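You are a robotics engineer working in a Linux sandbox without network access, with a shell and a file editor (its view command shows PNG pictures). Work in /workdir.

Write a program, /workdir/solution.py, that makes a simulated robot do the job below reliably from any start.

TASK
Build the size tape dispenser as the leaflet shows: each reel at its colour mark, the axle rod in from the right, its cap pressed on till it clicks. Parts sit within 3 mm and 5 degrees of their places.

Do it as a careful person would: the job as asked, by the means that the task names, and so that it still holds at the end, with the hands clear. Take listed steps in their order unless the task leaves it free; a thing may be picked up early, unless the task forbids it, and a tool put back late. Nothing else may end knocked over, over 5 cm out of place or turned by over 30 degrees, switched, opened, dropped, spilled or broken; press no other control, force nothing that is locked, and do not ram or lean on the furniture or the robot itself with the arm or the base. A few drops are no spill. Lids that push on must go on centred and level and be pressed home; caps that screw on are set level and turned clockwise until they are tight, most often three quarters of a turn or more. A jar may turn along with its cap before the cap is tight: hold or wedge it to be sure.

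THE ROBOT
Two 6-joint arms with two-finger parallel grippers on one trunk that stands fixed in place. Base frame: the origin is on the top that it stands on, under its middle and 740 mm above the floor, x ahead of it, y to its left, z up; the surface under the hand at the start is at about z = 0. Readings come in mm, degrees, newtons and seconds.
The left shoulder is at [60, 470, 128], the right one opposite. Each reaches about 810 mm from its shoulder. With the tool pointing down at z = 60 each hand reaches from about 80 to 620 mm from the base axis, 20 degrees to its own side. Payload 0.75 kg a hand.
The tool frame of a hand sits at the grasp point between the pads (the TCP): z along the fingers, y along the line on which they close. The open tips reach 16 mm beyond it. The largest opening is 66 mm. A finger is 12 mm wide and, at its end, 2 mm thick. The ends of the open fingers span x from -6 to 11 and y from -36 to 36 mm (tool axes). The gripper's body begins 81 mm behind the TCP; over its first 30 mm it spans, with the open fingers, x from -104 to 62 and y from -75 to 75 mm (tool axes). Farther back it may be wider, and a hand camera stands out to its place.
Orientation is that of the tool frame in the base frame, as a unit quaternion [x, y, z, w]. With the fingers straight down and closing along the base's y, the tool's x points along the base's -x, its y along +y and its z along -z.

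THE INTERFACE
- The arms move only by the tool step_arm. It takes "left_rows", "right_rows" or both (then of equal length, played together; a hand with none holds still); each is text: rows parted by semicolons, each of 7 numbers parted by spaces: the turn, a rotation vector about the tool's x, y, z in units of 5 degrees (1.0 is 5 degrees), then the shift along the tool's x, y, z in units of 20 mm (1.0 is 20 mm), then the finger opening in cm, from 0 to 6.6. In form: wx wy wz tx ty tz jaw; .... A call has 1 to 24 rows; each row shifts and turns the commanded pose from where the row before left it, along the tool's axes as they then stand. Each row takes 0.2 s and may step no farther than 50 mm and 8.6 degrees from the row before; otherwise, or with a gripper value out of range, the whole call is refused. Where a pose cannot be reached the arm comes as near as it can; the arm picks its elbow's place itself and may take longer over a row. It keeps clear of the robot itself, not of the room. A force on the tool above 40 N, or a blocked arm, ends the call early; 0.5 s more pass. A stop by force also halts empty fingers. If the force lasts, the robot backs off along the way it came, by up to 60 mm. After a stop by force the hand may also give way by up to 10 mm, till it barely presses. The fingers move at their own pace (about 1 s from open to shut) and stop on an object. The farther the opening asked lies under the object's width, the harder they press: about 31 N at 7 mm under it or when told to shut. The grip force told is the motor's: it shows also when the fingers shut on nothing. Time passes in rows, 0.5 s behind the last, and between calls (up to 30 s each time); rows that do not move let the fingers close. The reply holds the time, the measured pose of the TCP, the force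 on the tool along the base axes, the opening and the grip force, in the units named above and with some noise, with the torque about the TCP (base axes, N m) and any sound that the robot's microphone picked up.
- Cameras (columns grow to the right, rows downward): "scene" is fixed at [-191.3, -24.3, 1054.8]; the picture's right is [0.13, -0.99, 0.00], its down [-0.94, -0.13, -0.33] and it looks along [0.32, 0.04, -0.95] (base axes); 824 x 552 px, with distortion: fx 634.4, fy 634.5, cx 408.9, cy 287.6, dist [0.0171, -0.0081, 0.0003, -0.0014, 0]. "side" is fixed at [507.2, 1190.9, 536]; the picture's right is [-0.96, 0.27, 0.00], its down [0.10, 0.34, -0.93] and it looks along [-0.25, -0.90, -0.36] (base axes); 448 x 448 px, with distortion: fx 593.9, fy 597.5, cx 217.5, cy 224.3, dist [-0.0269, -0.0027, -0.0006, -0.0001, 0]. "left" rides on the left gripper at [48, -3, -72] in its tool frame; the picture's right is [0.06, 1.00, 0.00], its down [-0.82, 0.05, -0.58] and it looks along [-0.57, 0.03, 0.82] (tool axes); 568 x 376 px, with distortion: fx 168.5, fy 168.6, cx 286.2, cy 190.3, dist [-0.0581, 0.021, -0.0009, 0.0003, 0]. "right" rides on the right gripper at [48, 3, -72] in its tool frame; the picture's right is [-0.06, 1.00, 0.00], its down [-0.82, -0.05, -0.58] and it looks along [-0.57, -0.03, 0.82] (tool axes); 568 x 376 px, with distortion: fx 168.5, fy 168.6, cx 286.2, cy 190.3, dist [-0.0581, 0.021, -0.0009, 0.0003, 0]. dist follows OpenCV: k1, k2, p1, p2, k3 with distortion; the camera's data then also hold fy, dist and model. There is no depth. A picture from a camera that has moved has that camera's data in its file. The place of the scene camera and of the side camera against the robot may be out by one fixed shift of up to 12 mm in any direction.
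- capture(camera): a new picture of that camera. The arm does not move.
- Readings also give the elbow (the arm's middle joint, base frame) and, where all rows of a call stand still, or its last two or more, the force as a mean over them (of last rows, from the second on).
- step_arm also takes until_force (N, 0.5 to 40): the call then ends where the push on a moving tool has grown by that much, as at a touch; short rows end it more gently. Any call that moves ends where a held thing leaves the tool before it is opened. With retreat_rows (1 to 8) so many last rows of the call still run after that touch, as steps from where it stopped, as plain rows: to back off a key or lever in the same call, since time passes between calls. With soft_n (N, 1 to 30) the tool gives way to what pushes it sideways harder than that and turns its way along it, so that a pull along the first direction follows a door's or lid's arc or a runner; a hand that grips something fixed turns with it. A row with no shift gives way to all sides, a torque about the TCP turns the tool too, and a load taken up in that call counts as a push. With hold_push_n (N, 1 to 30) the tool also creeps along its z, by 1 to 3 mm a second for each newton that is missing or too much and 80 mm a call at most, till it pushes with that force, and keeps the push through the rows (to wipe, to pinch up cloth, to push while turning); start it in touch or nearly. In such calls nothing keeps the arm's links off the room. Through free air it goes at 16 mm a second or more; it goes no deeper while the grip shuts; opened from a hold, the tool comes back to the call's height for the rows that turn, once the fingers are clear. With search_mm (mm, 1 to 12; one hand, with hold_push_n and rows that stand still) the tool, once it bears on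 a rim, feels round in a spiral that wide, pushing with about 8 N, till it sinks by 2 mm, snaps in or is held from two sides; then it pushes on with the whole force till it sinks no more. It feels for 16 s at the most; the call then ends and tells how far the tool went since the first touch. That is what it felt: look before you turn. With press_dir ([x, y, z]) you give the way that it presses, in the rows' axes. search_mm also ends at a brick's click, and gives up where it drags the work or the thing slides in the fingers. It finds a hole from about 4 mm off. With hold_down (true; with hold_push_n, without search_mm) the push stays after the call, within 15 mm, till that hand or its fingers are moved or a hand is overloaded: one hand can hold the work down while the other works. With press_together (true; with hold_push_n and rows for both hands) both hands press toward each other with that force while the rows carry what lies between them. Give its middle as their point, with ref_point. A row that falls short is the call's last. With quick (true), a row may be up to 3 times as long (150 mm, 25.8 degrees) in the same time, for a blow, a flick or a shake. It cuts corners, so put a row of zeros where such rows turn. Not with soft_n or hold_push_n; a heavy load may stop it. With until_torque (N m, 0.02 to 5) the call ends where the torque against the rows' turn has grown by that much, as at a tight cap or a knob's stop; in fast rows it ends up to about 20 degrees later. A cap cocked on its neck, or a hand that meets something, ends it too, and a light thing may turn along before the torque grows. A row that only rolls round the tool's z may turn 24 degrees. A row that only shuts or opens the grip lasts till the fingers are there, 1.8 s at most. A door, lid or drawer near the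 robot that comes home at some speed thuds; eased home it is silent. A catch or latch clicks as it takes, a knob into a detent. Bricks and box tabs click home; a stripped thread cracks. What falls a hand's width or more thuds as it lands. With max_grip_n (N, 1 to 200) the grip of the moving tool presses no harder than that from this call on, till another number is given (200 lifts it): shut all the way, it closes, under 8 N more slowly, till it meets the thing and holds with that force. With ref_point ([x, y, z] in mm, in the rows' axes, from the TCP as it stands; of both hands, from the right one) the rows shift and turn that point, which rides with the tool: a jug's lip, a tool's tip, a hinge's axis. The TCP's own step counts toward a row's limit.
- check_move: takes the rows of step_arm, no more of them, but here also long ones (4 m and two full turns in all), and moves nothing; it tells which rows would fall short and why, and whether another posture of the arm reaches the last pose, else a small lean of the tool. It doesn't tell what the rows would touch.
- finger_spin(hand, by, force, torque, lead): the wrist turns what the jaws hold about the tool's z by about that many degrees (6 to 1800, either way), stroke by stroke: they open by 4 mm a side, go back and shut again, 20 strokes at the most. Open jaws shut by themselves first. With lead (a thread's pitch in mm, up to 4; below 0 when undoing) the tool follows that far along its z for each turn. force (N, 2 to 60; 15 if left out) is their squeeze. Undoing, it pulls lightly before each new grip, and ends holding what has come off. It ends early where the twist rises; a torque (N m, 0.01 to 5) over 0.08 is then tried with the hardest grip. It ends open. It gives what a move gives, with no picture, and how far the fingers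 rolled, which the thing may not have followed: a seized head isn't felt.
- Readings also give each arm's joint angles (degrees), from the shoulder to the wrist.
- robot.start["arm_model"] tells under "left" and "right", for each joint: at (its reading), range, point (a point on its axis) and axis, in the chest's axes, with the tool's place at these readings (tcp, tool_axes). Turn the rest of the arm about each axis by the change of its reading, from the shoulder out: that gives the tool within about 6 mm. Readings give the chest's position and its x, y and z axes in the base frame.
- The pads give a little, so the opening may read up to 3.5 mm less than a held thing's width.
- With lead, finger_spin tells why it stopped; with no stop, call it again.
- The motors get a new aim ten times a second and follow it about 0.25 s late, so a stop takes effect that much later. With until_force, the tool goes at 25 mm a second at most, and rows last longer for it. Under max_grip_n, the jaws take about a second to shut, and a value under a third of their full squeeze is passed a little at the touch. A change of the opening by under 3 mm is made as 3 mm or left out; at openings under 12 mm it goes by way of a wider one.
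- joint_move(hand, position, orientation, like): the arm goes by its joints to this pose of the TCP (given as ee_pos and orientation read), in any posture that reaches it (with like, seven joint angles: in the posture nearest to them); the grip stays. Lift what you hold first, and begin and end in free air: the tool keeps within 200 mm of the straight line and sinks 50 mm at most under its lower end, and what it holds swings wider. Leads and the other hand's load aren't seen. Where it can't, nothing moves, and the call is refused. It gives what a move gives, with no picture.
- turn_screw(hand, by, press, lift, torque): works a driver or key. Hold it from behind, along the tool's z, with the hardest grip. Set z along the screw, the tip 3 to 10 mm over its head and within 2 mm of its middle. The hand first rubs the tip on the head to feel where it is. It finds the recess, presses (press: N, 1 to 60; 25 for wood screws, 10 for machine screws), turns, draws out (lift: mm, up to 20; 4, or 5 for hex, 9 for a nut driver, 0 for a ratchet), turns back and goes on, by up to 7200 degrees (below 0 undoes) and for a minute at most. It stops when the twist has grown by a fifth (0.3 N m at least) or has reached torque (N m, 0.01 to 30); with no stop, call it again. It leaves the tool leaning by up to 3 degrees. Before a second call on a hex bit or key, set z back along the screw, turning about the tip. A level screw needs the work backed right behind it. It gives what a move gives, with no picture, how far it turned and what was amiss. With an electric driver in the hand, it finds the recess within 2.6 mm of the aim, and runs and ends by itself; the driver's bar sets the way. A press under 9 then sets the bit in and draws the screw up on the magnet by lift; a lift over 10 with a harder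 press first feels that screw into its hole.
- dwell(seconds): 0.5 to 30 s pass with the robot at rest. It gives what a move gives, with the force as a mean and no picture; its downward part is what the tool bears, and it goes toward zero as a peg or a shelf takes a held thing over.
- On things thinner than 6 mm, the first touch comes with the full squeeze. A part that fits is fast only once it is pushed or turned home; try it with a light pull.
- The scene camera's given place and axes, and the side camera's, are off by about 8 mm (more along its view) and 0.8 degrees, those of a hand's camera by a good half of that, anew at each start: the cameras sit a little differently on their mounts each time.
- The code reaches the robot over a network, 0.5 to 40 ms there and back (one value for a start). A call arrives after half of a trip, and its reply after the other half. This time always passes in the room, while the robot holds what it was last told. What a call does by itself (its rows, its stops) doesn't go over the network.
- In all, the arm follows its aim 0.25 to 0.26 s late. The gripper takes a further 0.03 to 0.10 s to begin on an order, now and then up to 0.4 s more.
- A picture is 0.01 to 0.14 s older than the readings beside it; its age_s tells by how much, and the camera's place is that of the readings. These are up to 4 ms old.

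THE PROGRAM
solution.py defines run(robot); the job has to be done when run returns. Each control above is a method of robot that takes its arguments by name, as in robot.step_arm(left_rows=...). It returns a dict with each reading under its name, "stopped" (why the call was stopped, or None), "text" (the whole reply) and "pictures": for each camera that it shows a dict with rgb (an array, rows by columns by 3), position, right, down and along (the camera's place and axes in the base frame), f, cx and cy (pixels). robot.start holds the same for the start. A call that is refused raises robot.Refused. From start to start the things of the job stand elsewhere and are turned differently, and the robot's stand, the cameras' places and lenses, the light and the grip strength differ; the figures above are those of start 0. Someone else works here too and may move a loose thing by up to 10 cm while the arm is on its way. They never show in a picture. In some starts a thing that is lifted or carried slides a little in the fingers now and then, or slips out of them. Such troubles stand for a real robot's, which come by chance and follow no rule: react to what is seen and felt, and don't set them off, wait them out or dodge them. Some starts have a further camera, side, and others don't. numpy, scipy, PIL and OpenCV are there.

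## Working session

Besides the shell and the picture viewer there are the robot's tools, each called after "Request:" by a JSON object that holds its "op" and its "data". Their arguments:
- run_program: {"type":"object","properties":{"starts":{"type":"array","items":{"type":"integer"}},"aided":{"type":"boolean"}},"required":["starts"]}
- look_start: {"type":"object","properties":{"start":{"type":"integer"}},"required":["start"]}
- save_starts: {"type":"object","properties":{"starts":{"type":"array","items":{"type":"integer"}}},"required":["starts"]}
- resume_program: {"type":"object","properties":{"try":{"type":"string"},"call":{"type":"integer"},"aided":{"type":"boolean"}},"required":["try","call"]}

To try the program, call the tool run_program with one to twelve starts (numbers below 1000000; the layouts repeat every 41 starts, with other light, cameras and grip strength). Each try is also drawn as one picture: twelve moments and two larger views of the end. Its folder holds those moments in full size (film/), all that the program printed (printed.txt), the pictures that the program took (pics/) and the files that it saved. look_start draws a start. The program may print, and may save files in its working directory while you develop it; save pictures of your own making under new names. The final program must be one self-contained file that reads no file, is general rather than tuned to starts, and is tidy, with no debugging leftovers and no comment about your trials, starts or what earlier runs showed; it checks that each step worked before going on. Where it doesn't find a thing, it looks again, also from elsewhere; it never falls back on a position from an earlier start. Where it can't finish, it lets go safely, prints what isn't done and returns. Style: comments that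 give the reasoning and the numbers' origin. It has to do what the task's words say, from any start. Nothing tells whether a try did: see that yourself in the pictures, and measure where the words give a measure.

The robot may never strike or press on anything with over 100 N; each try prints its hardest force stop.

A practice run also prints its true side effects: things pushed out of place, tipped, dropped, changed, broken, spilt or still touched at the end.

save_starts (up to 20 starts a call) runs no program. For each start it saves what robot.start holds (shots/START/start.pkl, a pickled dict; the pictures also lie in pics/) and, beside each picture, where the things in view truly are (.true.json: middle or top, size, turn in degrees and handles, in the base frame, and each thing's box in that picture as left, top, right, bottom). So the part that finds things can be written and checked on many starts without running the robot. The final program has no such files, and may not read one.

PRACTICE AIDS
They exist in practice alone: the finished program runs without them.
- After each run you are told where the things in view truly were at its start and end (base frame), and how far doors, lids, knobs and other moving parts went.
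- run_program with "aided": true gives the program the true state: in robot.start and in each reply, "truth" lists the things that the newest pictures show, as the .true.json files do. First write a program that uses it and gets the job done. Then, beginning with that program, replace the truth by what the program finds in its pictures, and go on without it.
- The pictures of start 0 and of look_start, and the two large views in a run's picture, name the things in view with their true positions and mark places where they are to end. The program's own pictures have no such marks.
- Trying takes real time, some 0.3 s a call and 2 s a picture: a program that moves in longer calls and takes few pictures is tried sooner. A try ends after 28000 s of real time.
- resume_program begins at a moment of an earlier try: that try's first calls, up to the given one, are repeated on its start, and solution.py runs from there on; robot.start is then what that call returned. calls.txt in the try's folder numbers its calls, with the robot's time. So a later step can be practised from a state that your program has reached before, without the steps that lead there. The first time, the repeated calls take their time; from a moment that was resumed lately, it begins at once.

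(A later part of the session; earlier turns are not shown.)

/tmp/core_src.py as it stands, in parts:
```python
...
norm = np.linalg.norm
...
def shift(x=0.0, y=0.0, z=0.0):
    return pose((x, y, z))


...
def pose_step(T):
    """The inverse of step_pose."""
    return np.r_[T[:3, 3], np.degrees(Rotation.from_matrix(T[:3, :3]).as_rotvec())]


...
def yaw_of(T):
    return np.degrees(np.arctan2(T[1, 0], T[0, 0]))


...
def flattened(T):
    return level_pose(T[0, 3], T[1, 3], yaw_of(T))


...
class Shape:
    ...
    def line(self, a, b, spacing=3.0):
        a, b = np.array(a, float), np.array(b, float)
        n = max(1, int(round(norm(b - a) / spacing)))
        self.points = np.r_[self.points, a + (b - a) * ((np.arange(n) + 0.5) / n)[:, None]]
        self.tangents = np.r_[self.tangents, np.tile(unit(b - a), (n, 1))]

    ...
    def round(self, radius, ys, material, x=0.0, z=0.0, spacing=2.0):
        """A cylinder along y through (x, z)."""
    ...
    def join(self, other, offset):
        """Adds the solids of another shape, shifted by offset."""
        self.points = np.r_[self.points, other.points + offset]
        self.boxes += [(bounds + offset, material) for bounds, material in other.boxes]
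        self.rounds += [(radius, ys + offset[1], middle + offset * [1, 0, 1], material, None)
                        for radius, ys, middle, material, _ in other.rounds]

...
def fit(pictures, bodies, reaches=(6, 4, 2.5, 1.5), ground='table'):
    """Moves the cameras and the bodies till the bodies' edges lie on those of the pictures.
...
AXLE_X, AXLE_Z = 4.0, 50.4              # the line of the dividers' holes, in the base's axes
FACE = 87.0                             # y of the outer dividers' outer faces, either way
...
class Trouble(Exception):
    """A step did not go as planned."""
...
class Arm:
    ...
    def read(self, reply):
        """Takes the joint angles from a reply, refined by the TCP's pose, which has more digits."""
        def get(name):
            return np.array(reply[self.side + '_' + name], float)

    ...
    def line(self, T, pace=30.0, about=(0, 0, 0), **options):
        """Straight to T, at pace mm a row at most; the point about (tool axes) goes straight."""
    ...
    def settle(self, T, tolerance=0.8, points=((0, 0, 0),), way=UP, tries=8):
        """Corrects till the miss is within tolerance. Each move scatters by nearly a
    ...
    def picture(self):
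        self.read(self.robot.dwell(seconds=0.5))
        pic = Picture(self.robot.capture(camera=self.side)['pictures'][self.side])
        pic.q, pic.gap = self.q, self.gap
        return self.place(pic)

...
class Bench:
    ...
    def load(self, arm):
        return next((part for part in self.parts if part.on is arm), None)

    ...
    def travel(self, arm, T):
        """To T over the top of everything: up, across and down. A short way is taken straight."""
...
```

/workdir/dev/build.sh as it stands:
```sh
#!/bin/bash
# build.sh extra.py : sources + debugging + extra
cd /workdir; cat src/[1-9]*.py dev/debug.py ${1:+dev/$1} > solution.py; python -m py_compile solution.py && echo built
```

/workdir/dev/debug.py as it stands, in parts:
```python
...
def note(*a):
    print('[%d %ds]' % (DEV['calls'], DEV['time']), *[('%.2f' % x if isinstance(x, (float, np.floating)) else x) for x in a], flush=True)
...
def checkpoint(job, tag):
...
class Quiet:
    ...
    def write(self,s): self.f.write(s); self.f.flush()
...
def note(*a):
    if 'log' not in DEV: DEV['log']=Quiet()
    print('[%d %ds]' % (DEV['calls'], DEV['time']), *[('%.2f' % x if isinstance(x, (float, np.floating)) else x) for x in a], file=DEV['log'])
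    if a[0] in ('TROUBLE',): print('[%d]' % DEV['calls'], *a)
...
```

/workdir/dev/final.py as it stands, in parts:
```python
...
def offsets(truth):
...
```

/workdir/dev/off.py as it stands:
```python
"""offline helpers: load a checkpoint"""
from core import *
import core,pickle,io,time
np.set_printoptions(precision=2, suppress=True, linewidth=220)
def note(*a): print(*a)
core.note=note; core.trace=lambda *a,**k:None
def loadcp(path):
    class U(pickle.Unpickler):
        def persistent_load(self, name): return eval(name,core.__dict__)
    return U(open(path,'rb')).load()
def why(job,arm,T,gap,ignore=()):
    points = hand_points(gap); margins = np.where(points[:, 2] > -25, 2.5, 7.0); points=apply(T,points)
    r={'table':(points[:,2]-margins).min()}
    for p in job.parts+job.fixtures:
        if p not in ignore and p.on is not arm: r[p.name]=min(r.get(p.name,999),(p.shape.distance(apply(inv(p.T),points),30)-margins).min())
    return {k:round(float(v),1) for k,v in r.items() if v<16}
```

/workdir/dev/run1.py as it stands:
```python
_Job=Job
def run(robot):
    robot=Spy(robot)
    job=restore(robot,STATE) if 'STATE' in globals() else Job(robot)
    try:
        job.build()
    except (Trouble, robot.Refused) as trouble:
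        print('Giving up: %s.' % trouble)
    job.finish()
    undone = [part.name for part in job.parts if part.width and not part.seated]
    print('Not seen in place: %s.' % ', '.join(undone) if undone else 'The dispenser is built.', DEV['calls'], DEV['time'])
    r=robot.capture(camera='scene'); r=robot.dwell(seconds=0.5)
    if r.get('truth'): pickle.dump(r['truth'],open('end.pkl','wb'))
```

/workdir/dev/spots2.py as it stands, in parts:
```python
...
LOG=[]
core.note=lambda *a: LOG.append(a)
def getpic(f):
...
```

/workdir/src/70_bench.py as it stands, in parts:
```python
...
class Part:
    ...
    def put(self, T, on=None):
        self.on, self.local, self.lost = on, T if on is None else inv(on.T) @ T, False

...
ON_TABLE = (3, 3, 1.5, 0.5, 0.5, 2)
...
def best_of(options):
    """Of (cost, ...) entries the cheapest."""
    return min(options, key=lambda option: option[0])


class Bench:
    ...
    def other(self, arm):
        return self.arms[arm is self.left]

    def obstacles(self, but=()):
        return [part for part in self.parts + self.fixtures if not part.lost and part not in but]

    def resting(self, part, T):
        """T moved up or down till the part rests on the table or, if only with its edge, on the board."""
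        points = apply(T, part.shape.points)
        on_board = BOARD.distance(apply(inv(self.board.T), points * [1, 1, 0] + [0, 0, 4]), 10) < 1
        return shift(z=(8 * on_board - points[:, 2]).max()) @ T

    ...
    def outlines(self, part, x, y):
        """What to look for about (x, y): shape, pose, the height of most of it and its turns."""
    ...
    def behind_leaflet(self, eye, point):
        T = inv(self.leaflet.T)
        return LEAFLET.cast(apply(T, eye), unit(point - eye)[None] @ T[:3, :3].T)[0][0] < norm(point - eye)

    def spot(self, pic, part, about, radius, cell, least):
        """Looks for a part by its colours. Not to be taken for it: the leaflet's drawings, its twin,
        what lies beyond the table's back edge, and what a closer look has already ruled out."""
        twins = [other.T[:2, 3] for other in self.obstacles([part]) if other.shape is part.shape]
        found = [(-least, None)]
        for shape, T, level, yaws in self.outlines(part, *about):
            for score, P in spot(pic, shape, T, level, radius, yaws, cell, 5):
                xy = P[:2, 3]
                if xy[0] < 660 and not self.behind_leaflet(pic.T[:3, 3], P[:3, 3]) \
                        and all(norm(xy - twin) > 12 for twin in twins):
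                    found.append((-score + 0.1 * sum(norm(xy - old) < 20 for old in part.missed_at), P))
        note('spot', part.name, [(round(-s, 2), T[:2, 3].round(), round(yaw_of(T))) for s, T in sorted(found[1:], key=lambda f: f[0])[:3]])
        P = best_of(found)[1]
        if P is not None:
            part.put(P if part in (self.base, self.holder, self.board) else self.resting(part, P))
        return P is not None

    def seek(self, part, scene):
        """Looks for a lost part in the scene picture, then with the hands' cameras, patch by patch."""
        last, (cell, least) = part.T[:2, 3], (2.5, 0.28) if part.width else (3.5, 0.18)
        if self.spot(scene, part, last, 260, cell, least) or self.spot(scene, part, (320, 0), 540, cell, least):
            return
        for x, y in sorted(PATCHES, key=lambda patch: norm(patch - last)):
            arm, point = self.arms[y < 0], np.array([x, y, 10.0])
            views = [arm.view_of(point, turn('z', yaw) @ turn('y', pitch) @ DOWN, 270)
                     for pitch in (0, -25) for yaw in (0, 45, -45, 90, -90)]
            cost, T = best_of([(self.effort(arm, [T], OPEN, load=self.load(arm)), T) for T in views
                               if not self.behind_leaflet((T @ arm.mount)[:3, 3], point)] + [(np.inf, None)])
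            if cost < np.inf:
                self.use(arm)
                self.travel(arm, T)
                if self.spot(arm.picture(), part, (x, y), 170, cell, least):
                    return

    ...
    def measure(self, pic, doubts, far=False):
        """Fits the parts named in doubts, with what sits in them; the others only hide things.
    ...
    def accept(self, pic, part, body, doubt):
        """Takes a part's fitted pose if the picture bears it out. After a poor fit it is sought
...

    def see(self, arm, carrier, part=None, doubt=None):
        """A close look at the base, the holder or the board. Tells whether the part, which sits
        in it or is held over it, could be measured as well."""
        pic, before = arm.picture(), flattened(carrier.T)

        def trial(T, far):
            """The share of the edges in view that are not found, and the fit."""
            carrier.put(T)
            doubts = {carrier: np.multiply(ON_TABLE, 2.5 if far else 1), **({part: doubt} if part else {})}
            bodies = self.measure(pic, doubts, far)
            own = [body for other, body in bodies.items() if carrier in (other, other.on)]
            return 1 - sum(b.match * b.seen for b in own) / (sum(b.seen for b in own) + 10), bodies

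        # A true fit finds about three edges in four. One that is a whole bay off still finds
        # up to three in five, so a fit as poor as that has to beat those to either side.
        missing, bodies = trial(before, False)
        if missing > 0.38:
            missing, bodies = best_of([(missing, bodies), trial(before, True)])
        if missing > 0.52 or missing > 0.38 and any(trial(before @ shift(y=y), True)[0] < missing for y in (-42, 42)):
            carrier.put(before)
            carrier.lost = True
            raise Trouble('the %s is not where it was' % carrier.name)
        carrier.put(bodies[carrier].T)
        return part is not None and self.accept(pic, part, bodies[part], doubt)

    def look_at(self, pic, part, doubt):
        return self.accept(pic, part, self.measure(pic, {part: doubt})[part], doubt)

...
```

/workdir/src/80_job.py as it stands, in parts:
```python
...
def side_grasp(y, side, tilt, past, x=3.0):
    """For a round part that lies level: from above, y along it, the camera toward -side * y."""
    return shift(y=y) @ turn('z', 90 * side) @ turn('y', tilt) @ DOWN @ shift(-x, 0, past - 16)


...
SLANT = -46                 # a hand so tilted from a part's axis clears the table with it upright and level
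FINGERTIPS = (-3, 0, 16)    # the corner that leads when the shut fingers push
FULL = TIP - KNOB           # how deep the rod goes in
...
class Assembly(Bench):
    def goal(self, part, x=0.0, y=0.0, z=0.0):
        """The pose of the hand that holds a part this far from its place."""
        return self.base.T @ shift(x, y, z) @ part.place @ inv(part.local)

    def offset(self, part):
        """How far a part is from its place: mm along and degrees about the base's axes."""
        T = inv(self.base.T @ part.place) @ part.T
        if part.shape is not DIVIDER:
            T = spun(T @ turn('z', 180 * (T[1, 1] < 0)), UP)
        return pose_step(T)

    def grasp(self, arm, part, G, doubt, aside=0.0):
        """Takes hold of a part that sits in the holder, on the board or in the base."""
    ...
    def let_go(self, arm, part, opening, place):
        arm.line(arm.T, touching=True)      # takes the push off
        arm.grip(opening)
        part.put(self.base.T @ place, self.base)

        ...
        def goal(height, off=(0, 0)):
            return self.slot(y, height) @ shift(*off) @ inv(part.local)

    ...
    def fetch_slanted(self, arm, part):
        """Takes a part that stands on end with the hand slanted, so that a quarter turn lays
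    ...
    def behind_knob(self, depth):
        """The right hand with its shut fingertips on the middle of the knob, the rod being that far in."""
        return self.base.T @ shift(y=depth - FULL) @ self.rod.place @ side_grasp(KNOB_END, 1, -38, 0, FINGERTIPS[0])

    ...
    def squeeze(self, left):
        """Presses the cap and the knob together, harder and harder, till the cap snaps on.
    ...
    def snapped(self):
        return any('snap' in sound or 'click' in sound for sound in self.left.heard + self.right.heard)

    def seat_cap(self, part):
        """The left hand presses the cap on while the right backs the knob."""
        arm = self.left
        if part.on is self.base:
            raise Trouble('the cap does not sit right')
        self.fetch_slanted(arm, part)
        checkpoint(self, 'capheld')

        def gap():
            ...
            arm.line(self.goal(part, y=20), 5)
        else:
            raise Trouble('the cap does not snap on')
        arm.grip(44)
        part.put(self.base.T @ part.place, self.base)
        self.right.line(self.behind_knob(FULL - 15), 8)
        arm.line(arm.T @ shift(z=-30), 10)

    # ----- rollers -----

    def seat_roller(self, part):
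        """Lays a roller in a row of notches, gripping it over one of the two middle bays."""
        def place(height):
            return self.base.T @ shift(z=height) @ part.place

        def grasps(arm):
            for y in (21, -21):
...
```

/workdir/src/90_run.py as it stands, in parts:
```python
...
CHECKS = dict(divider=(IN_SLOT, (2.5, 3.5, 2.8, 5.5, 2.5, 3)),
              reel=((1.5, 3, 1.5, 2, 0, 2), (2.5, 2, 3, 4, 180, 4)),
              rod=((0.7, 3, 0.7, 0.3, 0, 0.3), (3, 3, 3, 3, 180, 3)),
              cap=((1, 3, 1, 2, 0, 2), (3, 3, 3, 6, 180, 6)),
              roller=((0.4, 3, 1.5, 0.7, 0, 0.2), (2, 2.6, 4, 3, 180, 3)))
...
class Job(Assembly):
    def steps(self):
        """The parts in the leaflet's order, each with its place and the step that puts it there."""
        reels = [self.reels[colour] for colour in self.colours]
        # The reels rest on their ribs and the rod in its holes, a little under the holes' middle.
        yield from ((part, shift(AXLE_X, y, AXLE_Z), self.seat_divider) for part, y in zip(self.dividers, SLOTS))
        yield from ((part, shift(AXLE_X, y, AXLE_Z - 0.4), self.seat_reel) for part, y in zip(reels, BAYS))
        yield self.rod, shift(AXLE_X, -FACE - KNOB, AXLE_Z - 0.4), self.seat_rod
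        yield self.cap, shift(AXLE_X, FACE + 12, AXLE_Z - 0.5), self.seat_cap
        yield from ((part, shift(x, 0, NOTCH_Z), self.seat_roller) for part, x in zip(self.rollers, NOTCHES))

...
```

```bash
cd /workdir; python - <<'E'
p='src/70_bench.py'; s=open(p).read()
old=s[s.index("    def spot(self, pic, part, about, radius, cell, least):"):s.index("    def seek(self")]
new='''    def spot(self, pic, part, about, radius, cell, least):
        """Looks for a part by its colours. Not to be taken for it: the leaflet's drawings, its twin,
        what lies beyond the table's back edge, and what a closer look has already ruled out."""
        twins = [other.T[:2, 3] for other in self.obstacles([part]) if other.shape is part.shape]
        found = []
        for shape, T, level, yaws in self.outlines(part, *about):
            for score, P in spot(pic, shape, T, level, radius, yaws, cell, 5):
                xy = P[:2, 3]
                score -= 0.1 * sum(norm(xy - old) < 20 for old in part.missed_at)
                if score > least and xy[0] < 660 and not self.behind_leaflet(pic.T[:3, 3], P[:3, 3]) \\
                        and all(norm(xy - twin) > 12 for twin in twins):
                    found.append((-score, self.resting(part, P) if part.width else P))
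        note('spot', part.name, [(round(-s, 2), T[:2, 3].round(), round(yaw_of(T))) for s, T in sorted(found, key=lambda f: f[0])[:3]])
        if not part.width:
            # Colours alone can put the base, the holder or the board a bay off; their edges decide.
            fits = [self.trial(pic, part, P, True) for _, P in found]
            found = [(missing, flattened(bodies[part].T)) for missing, bodies in fits if missing < 0.5]
            note('edges', [(round(1 - s, 2), T[:2, 3].round(), round(yaw_of(T))) for s, T in found])
        if found:
            part.put(best_of(found)[1])
        return bool(found)

'''
s=s.replace(old,new)
old=s[s.index("    def see(self, arm, carrier"):s.index("    def look_at(self")]
new='''    def trial(self, pic, carrier, T, far, also=()):
        """Fits the base, the holder or the board from the pose T on, and also other parts if named.
        Gives the share of its edges in view that are not found, and the fit."""
        kept, carrier.local = carrier.local, T
        bodies = self.measure(pic, {carrier: np.multiply(ON_TABLE, 2.5 if far else 1), **dict(also)}, far)
        carrier.local = kept
        own = [body for other, body in bodies.items() if carrier in (other, other.on)]
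        return 1 - sum(b.match * b.seen for b in own) / (sum(b.seen for b in own) + 10), bodies

    def see(self, arm, carrier, part=None, doubt=None):
        """A close look at the base, the holder or the board. Tells whether the part, which sits
        in it or is held over it, could be measured as well."""
        pic, T, also = arm.picture(), flattened(carrier.T), [(part, doubt)] if part else []
        # A true fit finds about three edges in four. One that is a whole bay off still finds
        # up to three in five, so a fit as poor as that has to beat those to either side.
        missing, bodies = self.trial(pic, carrier, T, False, also)
        if missing > 0.38:
            missing, bodies = best_of([(missing, bodies), self.trial(pic, carrier, T, True, also)])
        if missing > 0.52 or missing > 0.38 and any(
                self.trial(pic, carrier, T @ shift(y=y), True, also)[0] < missing for y in (-42, 42)):
            carrier.lost = True
            raise Trouble('the %s is not where it was' % carrier.name)
        carrier.put(bodies[carrier].T)
        return part is not None and self.accept(pic, part, bodies[part], doubt)

'''
s=s.replace(old,new)
s=s.replace("(2.5, 0.28) if part.width else (3.5, 0.18)","(2.5, 0.28) if part.width else (3.5, 0.12)")
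open(p,'w').write(s)
E
cd dev; python spots2.py; cd ..; dev/build.sh run1.py
```

```text
builtTraceback (most recent call last):
  File "/workdir/dev/spots2.py", line 29, in <module>
    out.append('%s d%d %s'%(part.name,d,[f[0] for f in LOG[-1][2]]))
                                                       ~~~~~~~^^^
IndexError: tuple index out of range
```

```bash
cd /workdir/dev; sed -i 's/LOG\[-1\]\[2\]/LOG[-1][1]/' spots2.py; sed -i 's/^core.note=lambda \*a: LOG.append(a)/core.note=lambda *a: LOG.append(a); core.trace=lambda *a,**k:None/' spots2.py; python spots2.py | cut -c1-200
```

```text
28 8_start28/pics/004_scene.png base d6 [np.float64(0.89), np.float64(0.89), np.float64(0.89), np.float64(0.89), np.float64(0.56)]; holder d7 [np.float64(0.89), np.float64(0.68), np.float64(0.68), np.
38 8_start38/pics/004_scene.png base d18 [np.float64(0.91), np.float64(0.91), np.float64(0.87), np.float64(0.5), np.float64(0.83)]; holder d20 [np.float64(0.6), np.float64(0.57), np.float64(0.53), np.
6 08_start6/pics/003_scene.png base d18 [np.float64(0.9), np.float64(0.89), np.float64(0.9), np.float64(0.9), np.float64(0.6)]; holder d23 [np.float64(0.91), np.float64(0.68), np.float64(0.63), np.flo
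0 26_start0/pics/006_scene.png base d1 [np.float64(0.88), np.float64(0.88), np.float64(0.88), np.float64(0.88), np.float64(0.51)]; holder d1 [np.float64(0.91), np.float64(0.7), np.float64(0.69), np.fl
1 26_start1/pics/006_scene.png base d2 [np.float64(0.95), np.float64(0.95), np.float64(0.95), np.float64(0.55), np.float64(0.94)]; holder d2 [np.float64(0.92), np.float64(0.69), np.float64(0.92)]; boa
11 6_start11/pics/006_scene.png base d8 [np.float64(0.92), np.float64(0.92), np.float64(0.93), np.float64(0.93), np.float64(0.53)]; holder d8 [np.float64(0.89), np.float64(0.69), np.float64(0.54), np.
16 6_start16/pics/006_scene.png base d11 [np.float64(0.93), np.float64(0.93), np.float64(0.92), np.float64(0.93), np.float64(0.56)]; holder d13 [np.float64(0.94), np.float64(0.72), np.float64(0.72), n
2 26_start2/pics/006_scene.png base d6 [np.float64(0.96), np.float64(0.91), np.float64(0.94), np.float64(0.5), np.float64(0.52)]; holder d3 [np.float64(0.87), np.float64(0.73), np.float64(0.86), np.fl
4 26_start4/pics/006_scene.png base d17 [np.float64(0.95), np.float64(0.94), np.float64(0.95), np.float64(0.95), np.float64(0.58)]; holder d17 [np.float64(0.9)]; board d15 [np.float64(0.87), np.float6
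9 26_start9/pics/006_scene.png base d15 [np.float64(0.94), np.float64(0.93), np.float64(0.95), np.float64(0.94), np.float64(0.54)]; holder d16 [np.float64(0.93), np.float64(0.66), np.float64(0.73), np
```

Request:
{"op": "run_program", "data": {"starts": [2,1], "aided": true}}

```text
start 2: the program ran to its end; ended at 1133 s after 797 calls; force stops 0; side effects: none; picture: runs/028_start2/film.png
truly, at the start (base frame, mm): tape dispenser base middle [279.0, 19.0, 14.0], turned -81.0 degrees; plywood divider middle [277.0, 364.0, 43.0], turned -90.0 degrees; plywood divider middle [277.0, 322.0, 43.0], turned -90.0 degrees; plywood divider middle [277.0, 280.0, 43.0], turned -90.0 degrees; plywood divider middle [277.0, 238.0, 43.0], turned -90.0 degrees; plywood divider middle [277.0, 196.0, 43.0], turned -90.0 degrees; size tape reel middle [296.0, -285.0, 20.0], turned -94.0 degrees; size tape reel middle [165.0, -178.0, 18.0], turned -136.0 degrees; size tape reel middle [302.0, -203.0, 20.0], turned -14.0 degrees; size tape reel middle [212.0, -279.0, 20.0], turned 26.0 degrees; axle rod middle [275.0, -419.0, 26.0], turned -94.0 degrees; guide roller middle [280.0, -343.0, 26.0], turned -94.0 degrees; guide roller middle [278.0, -381.0, 26.0], turned -94.0 degrees; end cap middle [472.0, -306.0, 10.0], turned 143.0 degrees; reel board middle [283.0, -304.0, 13.0], turned -94.0 degrees; tape dispenser leaflet middle [538.0, 23.0, 133.0], turned -92.0 degrees
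truly, at the end (base frame, mm): tape dispenser base middle [280.0, 26.0, 14.0], turned -80.0 degrees; plywood divider middle [270.0, 110.0, 48.0], turned -80.0 degrees; plywood divider middle [277.0, 69.0, 48.0], turned -80.0 degrees; plywood divider middle [284.0, 27.0, 48.0], turned -80.0 degrees; plywood divider middle [292.0, -15.0, 48.0], turned -80.0 degrees; plywood divider middle [299.0, -56.0, 48.0], turned -80.0 degrees; size tape reel middle [273.0, 89.0, 50.0], turned -170.0 degrees; size tape reel middle [281.0, 49.0, 50.0], turned 10.0 degrees; size tape reel middle [288.0, 6.0, 50.0], turned 10.0 degrees; size tape reel middle [294.0, -36.0, 49.0], turned -170.0 degrees; axle rod middle [285.0, 25.0, 49.0], turned 10.0 degrees; guide roller middle [321.0, 35.0, 77.0], turned -170.0 degrees; guide roller middle [248.0, 20.0, 77.0], turned -170.0 degrees; end cap middle [268.0, 125.0, 49.0], turned 10.0 degrees; hemmed pair of shorts middle [282.0, -576.0, 32.0], its own corners (two of the hem, then the upper outer ends) [[267.0, -557.0, 1.0], [269.0, -639.0, 1.0], [333.0, -635.0, 3.0], [334.0, -515.0, 2.0]], the middle of its top edge [344.0, -573.0, 2.0], 16% lying open; teal t-shirt middle [330.0, 584.0, 32.0], its own corners (two of the hem, then the upper outer ends) [[251.0, 580.0, 1.0], [323.0, 588.0, 1.0], [379.0, 486.0, 1.0], [275.0, 661.0, 1.0]], the middle of its top edge [414.0, 562.0, 5.0], 20% lying open
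The dispenser is built. 795 1132.2

start 1: the program ran to its end; ended at 1107 s after 760 calls; force stops 0; side effects: none; picture: runs/028_start1/film.png
truly, at the start (base frame, mm): tape dispenser base middle [281.0, 75.0, 14.0], turned -83.0 degrees; plywood divider middle [277.0, 414.0, 43.0], turned -90.0 degrees; plywood divider middle [277.0, 372.0, 43.0], turned -90.0 degrees; plywood divider middle [277.0, 330.0, 43.0], turned -90.0 degrees; plywood divider middle [277.0, 288.0, 43.0], turned -90.0 degrees; plywood divider middle [277.0, 246.0, 43.0], turned -90.0 degrees; size tape reel middle [309.0, -230.0, 20.0], turned -90.0 degrees; size tape reel middle [197.0, -132.0, 20.0], turned -142.0 degrees; size tape reel middle [309.0, -148.0, 20.0], turned -10.0 degrees; size tape reel middle [225.0, -230.0, 20.0], turned 30.0 degrees; axle rod middle [297.0, -365.0, 26.0], turned -90.0 degrees; guide roller middle [297.0, -289.0, 26.0], turned -90.0 degrees; guide roller middle [297.0, -327.0, 26.0], turned -90.0 degrees; end cap middle [545.0, -183.0, 10.0], turned 93.0 degrees; tape dispenser leaflet middle [533.0, 71.0, 133.0], turned -92.0 degrees; reel board middle [297.0, -250.0, 13.0], turned -90.0 degrees
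truly, at the end (base frame, mm): tape dispenser base middle [282.0, 75.0, 14.0], turned -83.0 degrees; plywood divider middle [276.0, 159.0, 48.0], turned -83.0 degrees; plywood divider middle [281.0, 117.0, 48.0], turned -83.0 degrees; plywood divider middle [286.0, 76.0, 48.0], turned -83.0 degrees; plywood divider middle [291.0, 34.0, 48.0], turned -83.0 degrees; plywood divider middle [296.0, -8.0, 48.0], turned -83.0 degrees; size tape reel middle [278.0, 138.0, 50.0], turned -173.0 degrees; size tape reel middle [283.0, 96.0, 49.0], turned -173.0 degrees; size tape reel middle [289.0, 55.0, 50.0], turned 7.0 degrees; size tape reel middle [293.0, 12.0, 49.0], turned -173.0 degrees; axle rod middle [287.0, 71.0, 49.0], turned 7.0 degrees; guide roller middle [323.0, 81.0, 77.0], turned -173.0 degrees; guide roller middle [250.0, 72.0, 77.0], turned -173.0 degrees; end cap middle [275.0, 172.0, 49.0], turned -173.0 degrees; hemmed pair of shorts middle [281.0, -526.0, 32.0], its own corners (two of the hem, then the upper outer ends) [[267.0, -507.0, 1.0], [269.0, -589.0, 1.0], [333.0, -585.0, 3.0], [334.0, -465.0, 2.0]], the middle of its top edge [344.0, -523.0, 2.0], 16% lying open; teal t-shirt middle [330.0, 634.0, 32.0], its own corners (two of the hem, then the upper outer ends) [[251.0, 630.0, 1.0], [323.0, 638.0, 1.0], [379.0, 536.0, 1.0], [275.0, 711.0, 1.0]], the middle of its top edge [414.0, 612.0, 5.0], 20% lying open
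[570] TROUBLE the rod does not sit right
The dispenser is built. 758 1106.0
```

```bash
cd /workdir/dev; cat final.py; python - <<'E'
import pickle
t=pickle.load(open('/workdir/runs/028_start1/end.pkl','rb'))
for e in t[:1]+t[10:14]: print(e)
E
grep -v '  #' ../runs/028_start1/log.txt | awk -F'[][ ]' '$2>520 && $2<620' | cut -c1-200
```

```text
"""final.py run : true offsets of the parts from their places in the base, from the last trace's truth"""
import sys,glob,pickle,numpy as np
def offsets(truth):
    b=[e for e in truth if e['name'].endswith('base')][0]
    a=np.radians(b['yaw']+90);R=np.array([[np.cos(a),np.sin(a)],[-np.sin(a),np.cos(a)]])
    out={}
    for e in truth:
        n=e['name'].split()[-1]
        if n in('divider','reel','rod','cap','roller'):
            p=R@(np.array(e['centre'][:2])-b['centre'][:2])
            out.setdefault(n,[]).append((round(p[0],1),round(p[1],1),e['centre'][2],e.get('tilt',0)))
    return {k:sorted(v,key=lambda t:t[1] if k!='roller' else t[0]) for k,v in out.items()}
if __name__=='__main__':
  for d in sorted(glob.glob('/workdir/runs/%s*'%sys.argv[1])):
    t=pickle.load(open(sorted(glob.glob(d+'/tr/*.pkl'))[-1],'rb'))['truth']
    print(d[-12:])
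    for k,v in offsets(t).items(): print('   ',k,' '.join('(%g %g %g t%g)'%x for x in v))
{'name': 'tape dispenser base', 'centre': [282.0, 75.0, 14.0], 'size': [220.0, 128.0, 27.0], 'yaw': -83.0, 'tilt': 0, 'foot_top_z': [0.0, 27.0]}
{'name': 'axle rod', 'centre': [287.0, 71.0, 49.0], 'size': [24.0, 24.0, 206.0], 'yaw': 7.0, 'tilt': 90, 'foot_top_z': [35.0, 63.0]}
{'name': 'guide roller', 'centre': [323.0, 81.0, 77.0], 'size': [16.0, 16.0, 200.0], 'yaw': -173.0, 'tilt': 90, 'foot_top_z': [68.0, 86.0]}
{'name': 'guide roller', 'centre': [250.0, 72.0, 77.0], 'size': [16.0, 16.0, 200.0], 'yaw': -173.0, 'tilt': 90, 'foot_top_z': [68.0, 86.0]}
{'name': 'end cap', 'centre': [275.0, 172.0, 49.0], 'size': [22.0, 22.0, 20.0], 'yaw': -173.0, 'tilt': 90, 'foot_top_z': [34.0, 64.0]}
[523 725s] pushed 14 13.62 [   1.21 -174.38   -1.98   -0.2    -0.      0.01] base [-0.29 -0.23 -0.02 -0.01 -0.03 -0.05] [-5.9 -7.9  0. ]
[526 729s] pushed 30 28.79 [   1.4  -159.21   -2.29   -0.19    0.     -0.19] base [-0.02  0.   -0.01  0.02  0.02 -0.03] [-5.1 -8.1 -0.6]
[529 733s] pushed 56 53.47 [   1.43 -134.53   -2.53   -0.44   -0.      0.01] base [ 0.06  0.09 -0.04  0.    0.    0.06] [-5.9 -8.  -0.6]
[532 737s] pushed 76 74.09 [   1.82 -113.91   -2.5    -0.71   -0.      0.09] base [-0.11  0.18 -0.08  0.02  0.03 -0.01] [-5.2 -8.6  0.2]
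[535 741s] pushed 98 97.87 [  0.79 -90.13  -3.    -0.57   0.    -0.24] base [ 0.06  0.04 -0.06 -0.   -0.    0.02] [-5.1 -8.1 -0.6]
[538 745s] pushed 124 123.47 [  1.18 -64.53  -2.89  -0.74   0.    -0.15] base [-0.01 -0.01  0.05  0.01  0.02 -0.02] [-5.9 -9.7 -0.1]
[549 757s] fit rod 0.50 [ 0.07 -1.08 -0.1   0.05  0.    0.02]
[554 761s] pushed 140 139.42 [-4.6 -6.2  2. ]
[557 765s] pushed 160 160.10 [-4.5 -7.2  1.2]
[560 769s] pushed 180.00 179.36 [-5.1 -7.   1.1]
[563 772s] pushed 189.00 188.00 [-4.9 -6.8  1.5]
[570 787s] fit rod 0.41 [ 0.21 -3.83  0.07 -0.03  0.    0.03]
[570 787s] check rod True [ 0.21 -3.83  0.07 -0.03 -0.    0.03]
[570 787s] TROUBLE the rod does not sit right
[577 804s] fit divider 0.78 [ 0.14 -0.28  0.25  0.07  0.06 -0.08]
[577 804s] check divider True [ 0.14 -0.28  0.25  0.07  0.06 -0.08]
[577 804s] checkpoint divider
[580 810s] fit divider 0.78 [0.14 0.11 0.16 0.05 0.42 0.03]
[580 810s] check divider True [0.14 0.11 0.16 0.05 0.42 0.03]
[580 810s] checkpoint divider
[583 815s] fit divider 0.75 [ 0.13 -0.15 -0.34 -0.03  0.18 -0.02]
[583 815s] check divider True [ 0.13 -0.15 -0.34 -0.03  0.18 -0.02]
[583 815s] checkpoint divider
[586 821s] fit divider 0.91 [-0.39 -0.29 -0.27  0.49  0.19 -0.03]
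[586 821s] check divider True [-0.39 -0.29 -0.27  0.49  0.19 -0.03]
[586 821s] checkpoint divider
[591 835s] fit divider 0.91 [-0.07 -0.13  0.07 -0.13 -0.09 -0.22]
[591 835s] check divider True [-0.07 -0.13  0.07 -0.13 -0.09 -0.22]
[591 835s] checkpoint divider
[594 839s] fit red reel 0.92 [-0.63  0.06  1.44 -0.06 -0.   -0.33]
[594 839s] check red reel True [-0.63  0.08  1.44 -0.06  0.   -0.33]
[594 839s] checkpoint red
[597 845s] fit yellow reel 0.98 [ 0.1  -0.04  1.06 -0.14 -0.   -0.15]
[597 845s] check yellow reel True [ 0.1  -0.03  1.06 -0.14  0.   -0.15]
[597 845s] checkpoint yellow
[600 851s] fit green reel 0.98 [ 1.07  0.08  0.81 -0.23 -0.   -0.23]
[600 851s] check green reel True [ 1.07  0.56  0.81 -0.23  0.   -0.23]
[600 851s] checkpoint green
[603 856s] fit blue reel 0.96 [-0.58  0.08  0.62 -0.34  0.   -0.31]
[603 856s] check blue reel True [-0.58 -1.05  0.62 -0.34  0.   -0.31]
[603 856s] checkpoint blue
[606 861s] fit rod 0.52 [-0.24  2.26 -0.13  0.01  0.   -0.04]
[606 861s] check rod True [-0.03 -1.57 -0.06 -0.02  0.   -0.01]
[606 861s] checkpoint rod
[611 876s] spot cap [(0.28, array([ 552., -186.]), 0)]
[611 876s] fit cap 1.00 [-0.36 -2.14 -0.37 -0.67  0.   -0.02]
[616 881s] took cap 20.80
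[619 884s] fit cap 1.00 [-0.03 -1.16 -0.15 -0.24 -0.    0.02]
```

View /workdir/runs/028_start1/film.png

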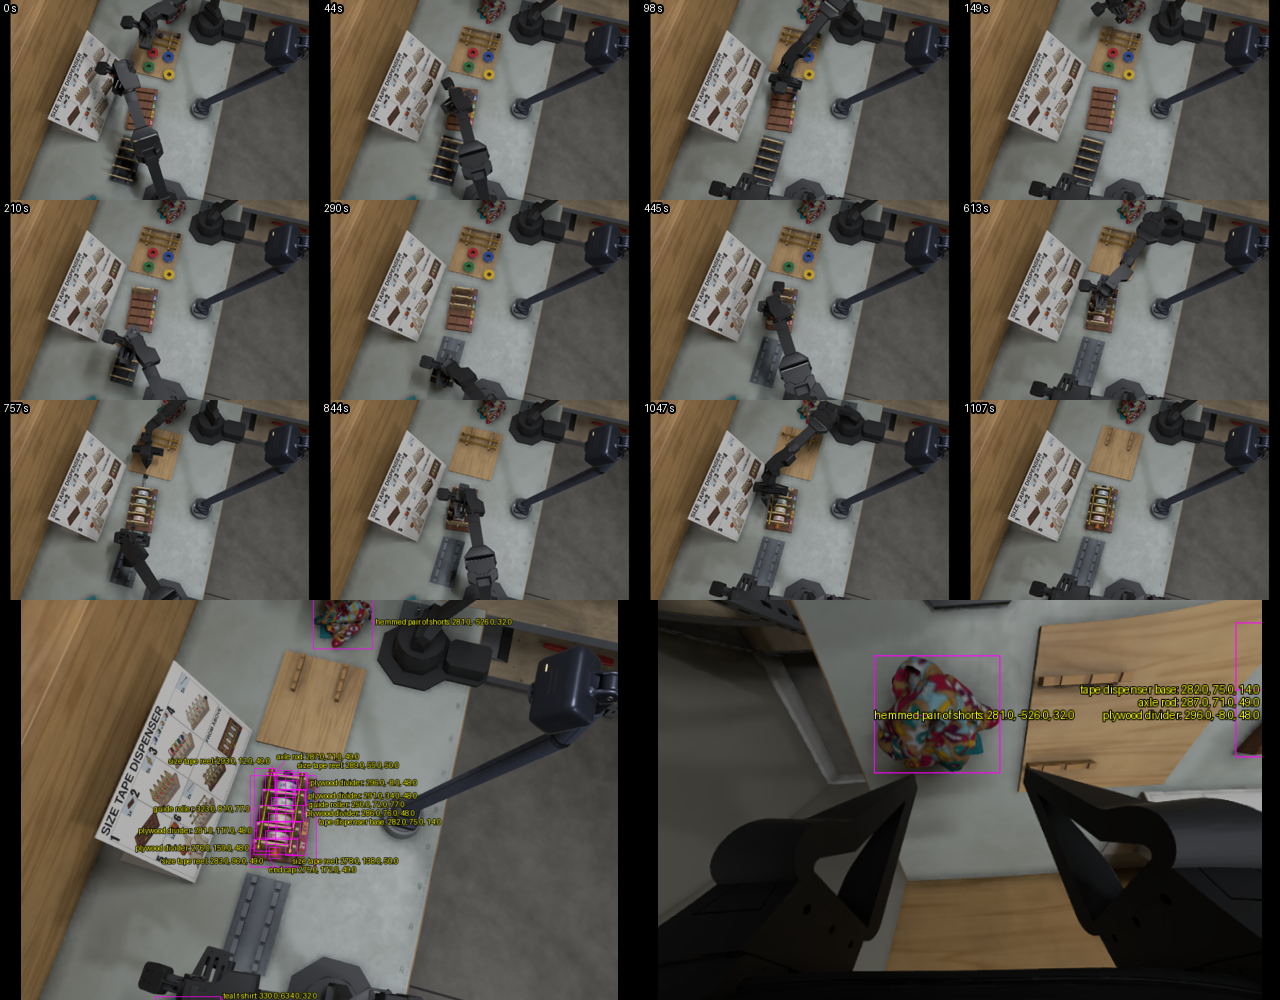

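```bash
cd /workdir/dev; cat > fin.py <<'E'
"""fin.py RUN : true end offsets, last checks and troubles"""
import sys,glob,pickle,re,os,numpy as np
from final import offsets
WANT=dict(divider=[(4,y,48) for y in(-84,-42,0,42,84)],reel=[(4,y,50) for y in(-63,-21,21,63)],rod=[(4,-2.5,50)],cap=[(4,98.5,50)],roller=[(-33,0,77),(41,0,77)])
def report(d,verbose=False):
    if not os.path.exists(d+'/end.pkl'): print(d[-12:],'no end'); return
    o=offsets(pickle.load(open(d+'/end.pkl','rb')));out=[]
    for k,w in WANT.items():
        v=o.get(k,[])
        if len(v)!=len(w): out.append('%s %d seen'%(k,len(v)));continue
        e=np.array(v)[:,:3]-w;i=np.linalg.norm(e,axis=1).argmax()
        out.append('%s %s t%s'%(k,e[i].round(1).tolist(),max(abs(x[3]-90*(k!='divider')) for x in v)))
    log=open(d+'/log.txt').read()
    print(d.split('/')[-1],'; '.join(out))
    if verbose:
        for k in('rod','cap'):
            print('    ',re.findall(r'check %s .*'%k,log)[-1:],re.findall(r'fit %s (\S+)'%k,log)[-1:])
if __name__=='__main__':
    for d in sorted(glob.glob('/workdir/runs/%s*'%sys.argv[1])): report(d,'-v' in sys.argv)
E
python fin.py 028 -v; grep -v '  #' ../runs/028_start1/log.txt | awk -F'[][ ]' '$2>620 && $2<700' | cut -c1-160 | grep -v checkpoint
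```

```text
028_start1 divider [0.1, 0.5, 0.0] t0; reel [-0.8, -0.9, -1.0] t0; rod [0.5, -2.1, -1.0] t0; cap [0.9, -1.4, -1.0] t0; roller [0.9, 0.9, 0.0] t0
     ['check rod True [-0.03 -1.57 -0.06 -0.02  0.   -0.01]'] ['0.52']
     ['check cap True [-0.95 -1.45 -0.41  0.02  0.    0.52]'] ['0.65']
028_start2 divider [0.5, 0.9, 0.0] t0; reel [1.0, 1.5, 0.0] t0; rod [0.8, 0.6, -1.0] t0; cap [1.4, 1.1, -1.0] t0; roller [0.9, 1.7, 0.0] t0
     ['check rod True [ 0.31 -1.28  0.07  0.01  0.    0.06]'] ['0.58']
     ['check cap True [-0.44  0.81 -0.21 -0.04 -0.    0.06]'] ['0.85']
[625 895s] fit cap 1.00 [-0.11  0.3   0.14  0.11 -0.    0.08]
[629 899s] lowered [-0.59  0.74 -1.13  0.35  0.32  0.18] [-2.  -3.7  5.4]
[639 917s] spot cap [(0.59, array([110.,  95.]), 0)]
[639 917s] fit cap 0.95 [-0.84  0.41 -0.06  0.03 -0.    0.09]
[644 923s] took cap 20.50
[647 926s] fit cap 1.00 [-0.03  1.15  0.84  0.45 -0.   -0.01]
[661 947s] fit cap 0.94 [ 0.07 -0.08  0.51 -1.2   0.   -0.09]
[661 947s] cap [ 2.41 25.3   1.25 -1.46 -0.01  0.66] hold [ 2.46 -0.04 11.62]
[666 953s] fit cap 0.83 [ 0.05  0.11  0.25  0.05 -0.   -0.11]
[666 953s] cap [ 0.21  7.7   0.7   0.6  -0.   -0.26] hold [ 2.54 -0.09 11.37]
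[667 957s] squeeze 4 [ 3.3 -0.8  1. ] [-2.3 -4.3 -0.6] [0.21 0.03 0.7  0.   0.   0.  ]
[668 958s] squeeze 7 [-5.6  9.3  1.9] [ 3.8  0.8 -0.2] [-0.3  -4.45  3.01 -3.39  2.91  0.3 ]
[669 959s] squeeze 10 [-5.  12.6  2.4] [ 7.4 -3.7 -0.6] [ 0.31 -9.61  0.4   0.64 -0.9   0.44]
[670 961s]    reply step_arm {'heard': 'snap'}
[670 961s] squeeze 13 [-6.1 14.1  1.5] [  0.8 -13.9  -1.3] [  0.4  -10.6    0.23   1.05  -1.72  -0.45]
[680 978s] fit cap 0.65 [-0.95 -1.45 -0.41  0.02 -0.03  0.52]
[680 978s] check cap True [-0.95 -1.45 -0.41  0.02  0.    0.52]
[683 983s] fit red reel 0.95 [-0.76 -0.    1.11 -0.24 -0.   -0.38]
[683 983s] check red reel True [-0.76  0.07  1.11 -0.24  0.   -0.38]
[686 989s] fit yellow reel 0.92 [-0.03 -0.11  0.69 -0.37  0.    0.02]
[686 989s] check yellow reel True [-0.03 -0.14  0.69 -0.37 -0.    0.02]
[689 995s] fit green reel 0.96 [ 1.16 -0.19  0.68 -0.08 -0.   -0.17]
[689 995s] check green reel True [ 1.16  0.37  0.68 -0.08  0.   -0.17]
[692 1000s] fit blue reel 0.96 [ 0.05 -0.16  0.8  -0.11 -0.   -0.29]
[692 1000s] check blue reel True [ 0.05 -1.21  0.8  -0.11  0.   -0.29]
[697 1013s] fit roller 0.68 [-0.15 -0.37 -0.1  -0.01 -0.    0.  ]
```

```bash
cd /workdir; python - <<'E'
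p='src/80_job.py'; s=open(p).read()
old=s[s.index("    def seat_cap(self, part):"):s.index("    # ----- rollers -----")]
new='''    def cap_gap(self):
        """How far the held cap is seen to be from its place, along the rod."""
        self.see(self.left, self.base, self.cap, (0.4, 2, 2, 3, 0, 1))
        note('cap', self.offset(self.cap), 'hold', pose_step(self.cap.local)[:3])
        return self.offset(self.cap)[1]

    def press_cap(self, part):
        """The left hand presses the cap on while the right backs the knob."""
        self.travel(self.left, self.goal(part, y=24))
        self.right.jaw = 0
        self.travel(self.right, shift(z=12) @ self.behind_knob(FULL - 16))
        self.left.heard.clear()
        self.right.heard.clear()
        for x, z in ((0, 0), (0, 0), (0, 0), (0, 1.5), (0, -1.5), (1.5, 0), (-1.5, 0), (0, 0), (0, 3), (0, -3)):
            self.right.line(self.behind_knob(FULL - 10))
            self.see(self.right, self.base)
            self.right.settle(self.behind_knob(FULL - 6), 1.0, [FINGERTIPS])
            self.right.line(self.behind_knob(FULL), 3, touching=True)
            self.cap_gap()
            # The pin goes 12 mm into the cap, so a cap that gets nearer than that has it inside.
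            self.left.settle(self.goal(part, x, 15.5, z), 0.7, [part.local[:3, 3]], self.base.T[:3, 1])
            self.left.line(self.goal(part, x, 6, z), 3, touching=True)
            y = self.cap_gap()
            if y < 9.5:
                self.squeeze(self.goal(part, x / 2, y, z / 2))
            if self.snapped():
                break
            self.left.line(self.goal(part, y=20), 5)
        else:
            raise Trouble('the cap does not snap on')
        self.right.line(self.behind_knob(FULL - 15), 8)

    def seat_cap(self, part):
        arm = self.left
        if part.on is self.base:
            self.grasp(arm, part, side_grasp(0, 1, 90 + SLANT, 3), CHECKS['cap'][0])
        else:
            self.fetch_slanted(arm, part)
            checkpoint(self, 'capheld')
            self.press_cap(part)
        # The dividers can lean, which leaves the capped rod some 5 mm of play; it belongs in the middle.
        for _ in range(3):
            if abs(self.cap_gap()) < 1:
                break
            arm.line(shift(*-self.offset(part)[1] * self.base.T[:3, 1]) @ arm.T, 1.5, touching=True)
        self.let_go(arm, part, 44, part.place)
        arm.line(arm.T @ shift(z=-30), 10)

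'''
s=s.replace(old,new)
s=s.replace("            self.grasp(arm, part, side_grasp(0, 1, 90 + SLANT, 3), CHECKS['cap'][0])","            self.grasp(arm, part, side_grasp(0, 1, 90 + SLANT, 3), (1, 3, 1, 2, 0, 2))")
open(p,'w').write(s)
p='src/90_run.py'; s=open(p).read()
s=s.replace("rod=((0.7, 3, 0.7, 0.3, 0, 0.3), (3, 3, 3, 3, 180, 3)),","rod=((0.7, 3, 0.7, 0.3, 0, 0.3), (3, 5, 3, 3, 180, 3)),")
s=s.replace("cap=((1, 3, 1, 2, 0, 2), (3, 3, 3, 6, 180, 6)),","cap=((1, 3, 1, 2, 0, 2), (3, 2, 3, 6, 180, 6)),")
s=s.replace("shift(AXLE_X, FACE + 12, AXLE_Z - 0.5), self.seat_cap","shift(AXLE_X, FACE + 11.7, AXLE_Z - 0.5), self.seat_cap")
open(p,'w').write(s)
E
dev/build.sh run1.py
```

```text
built
```

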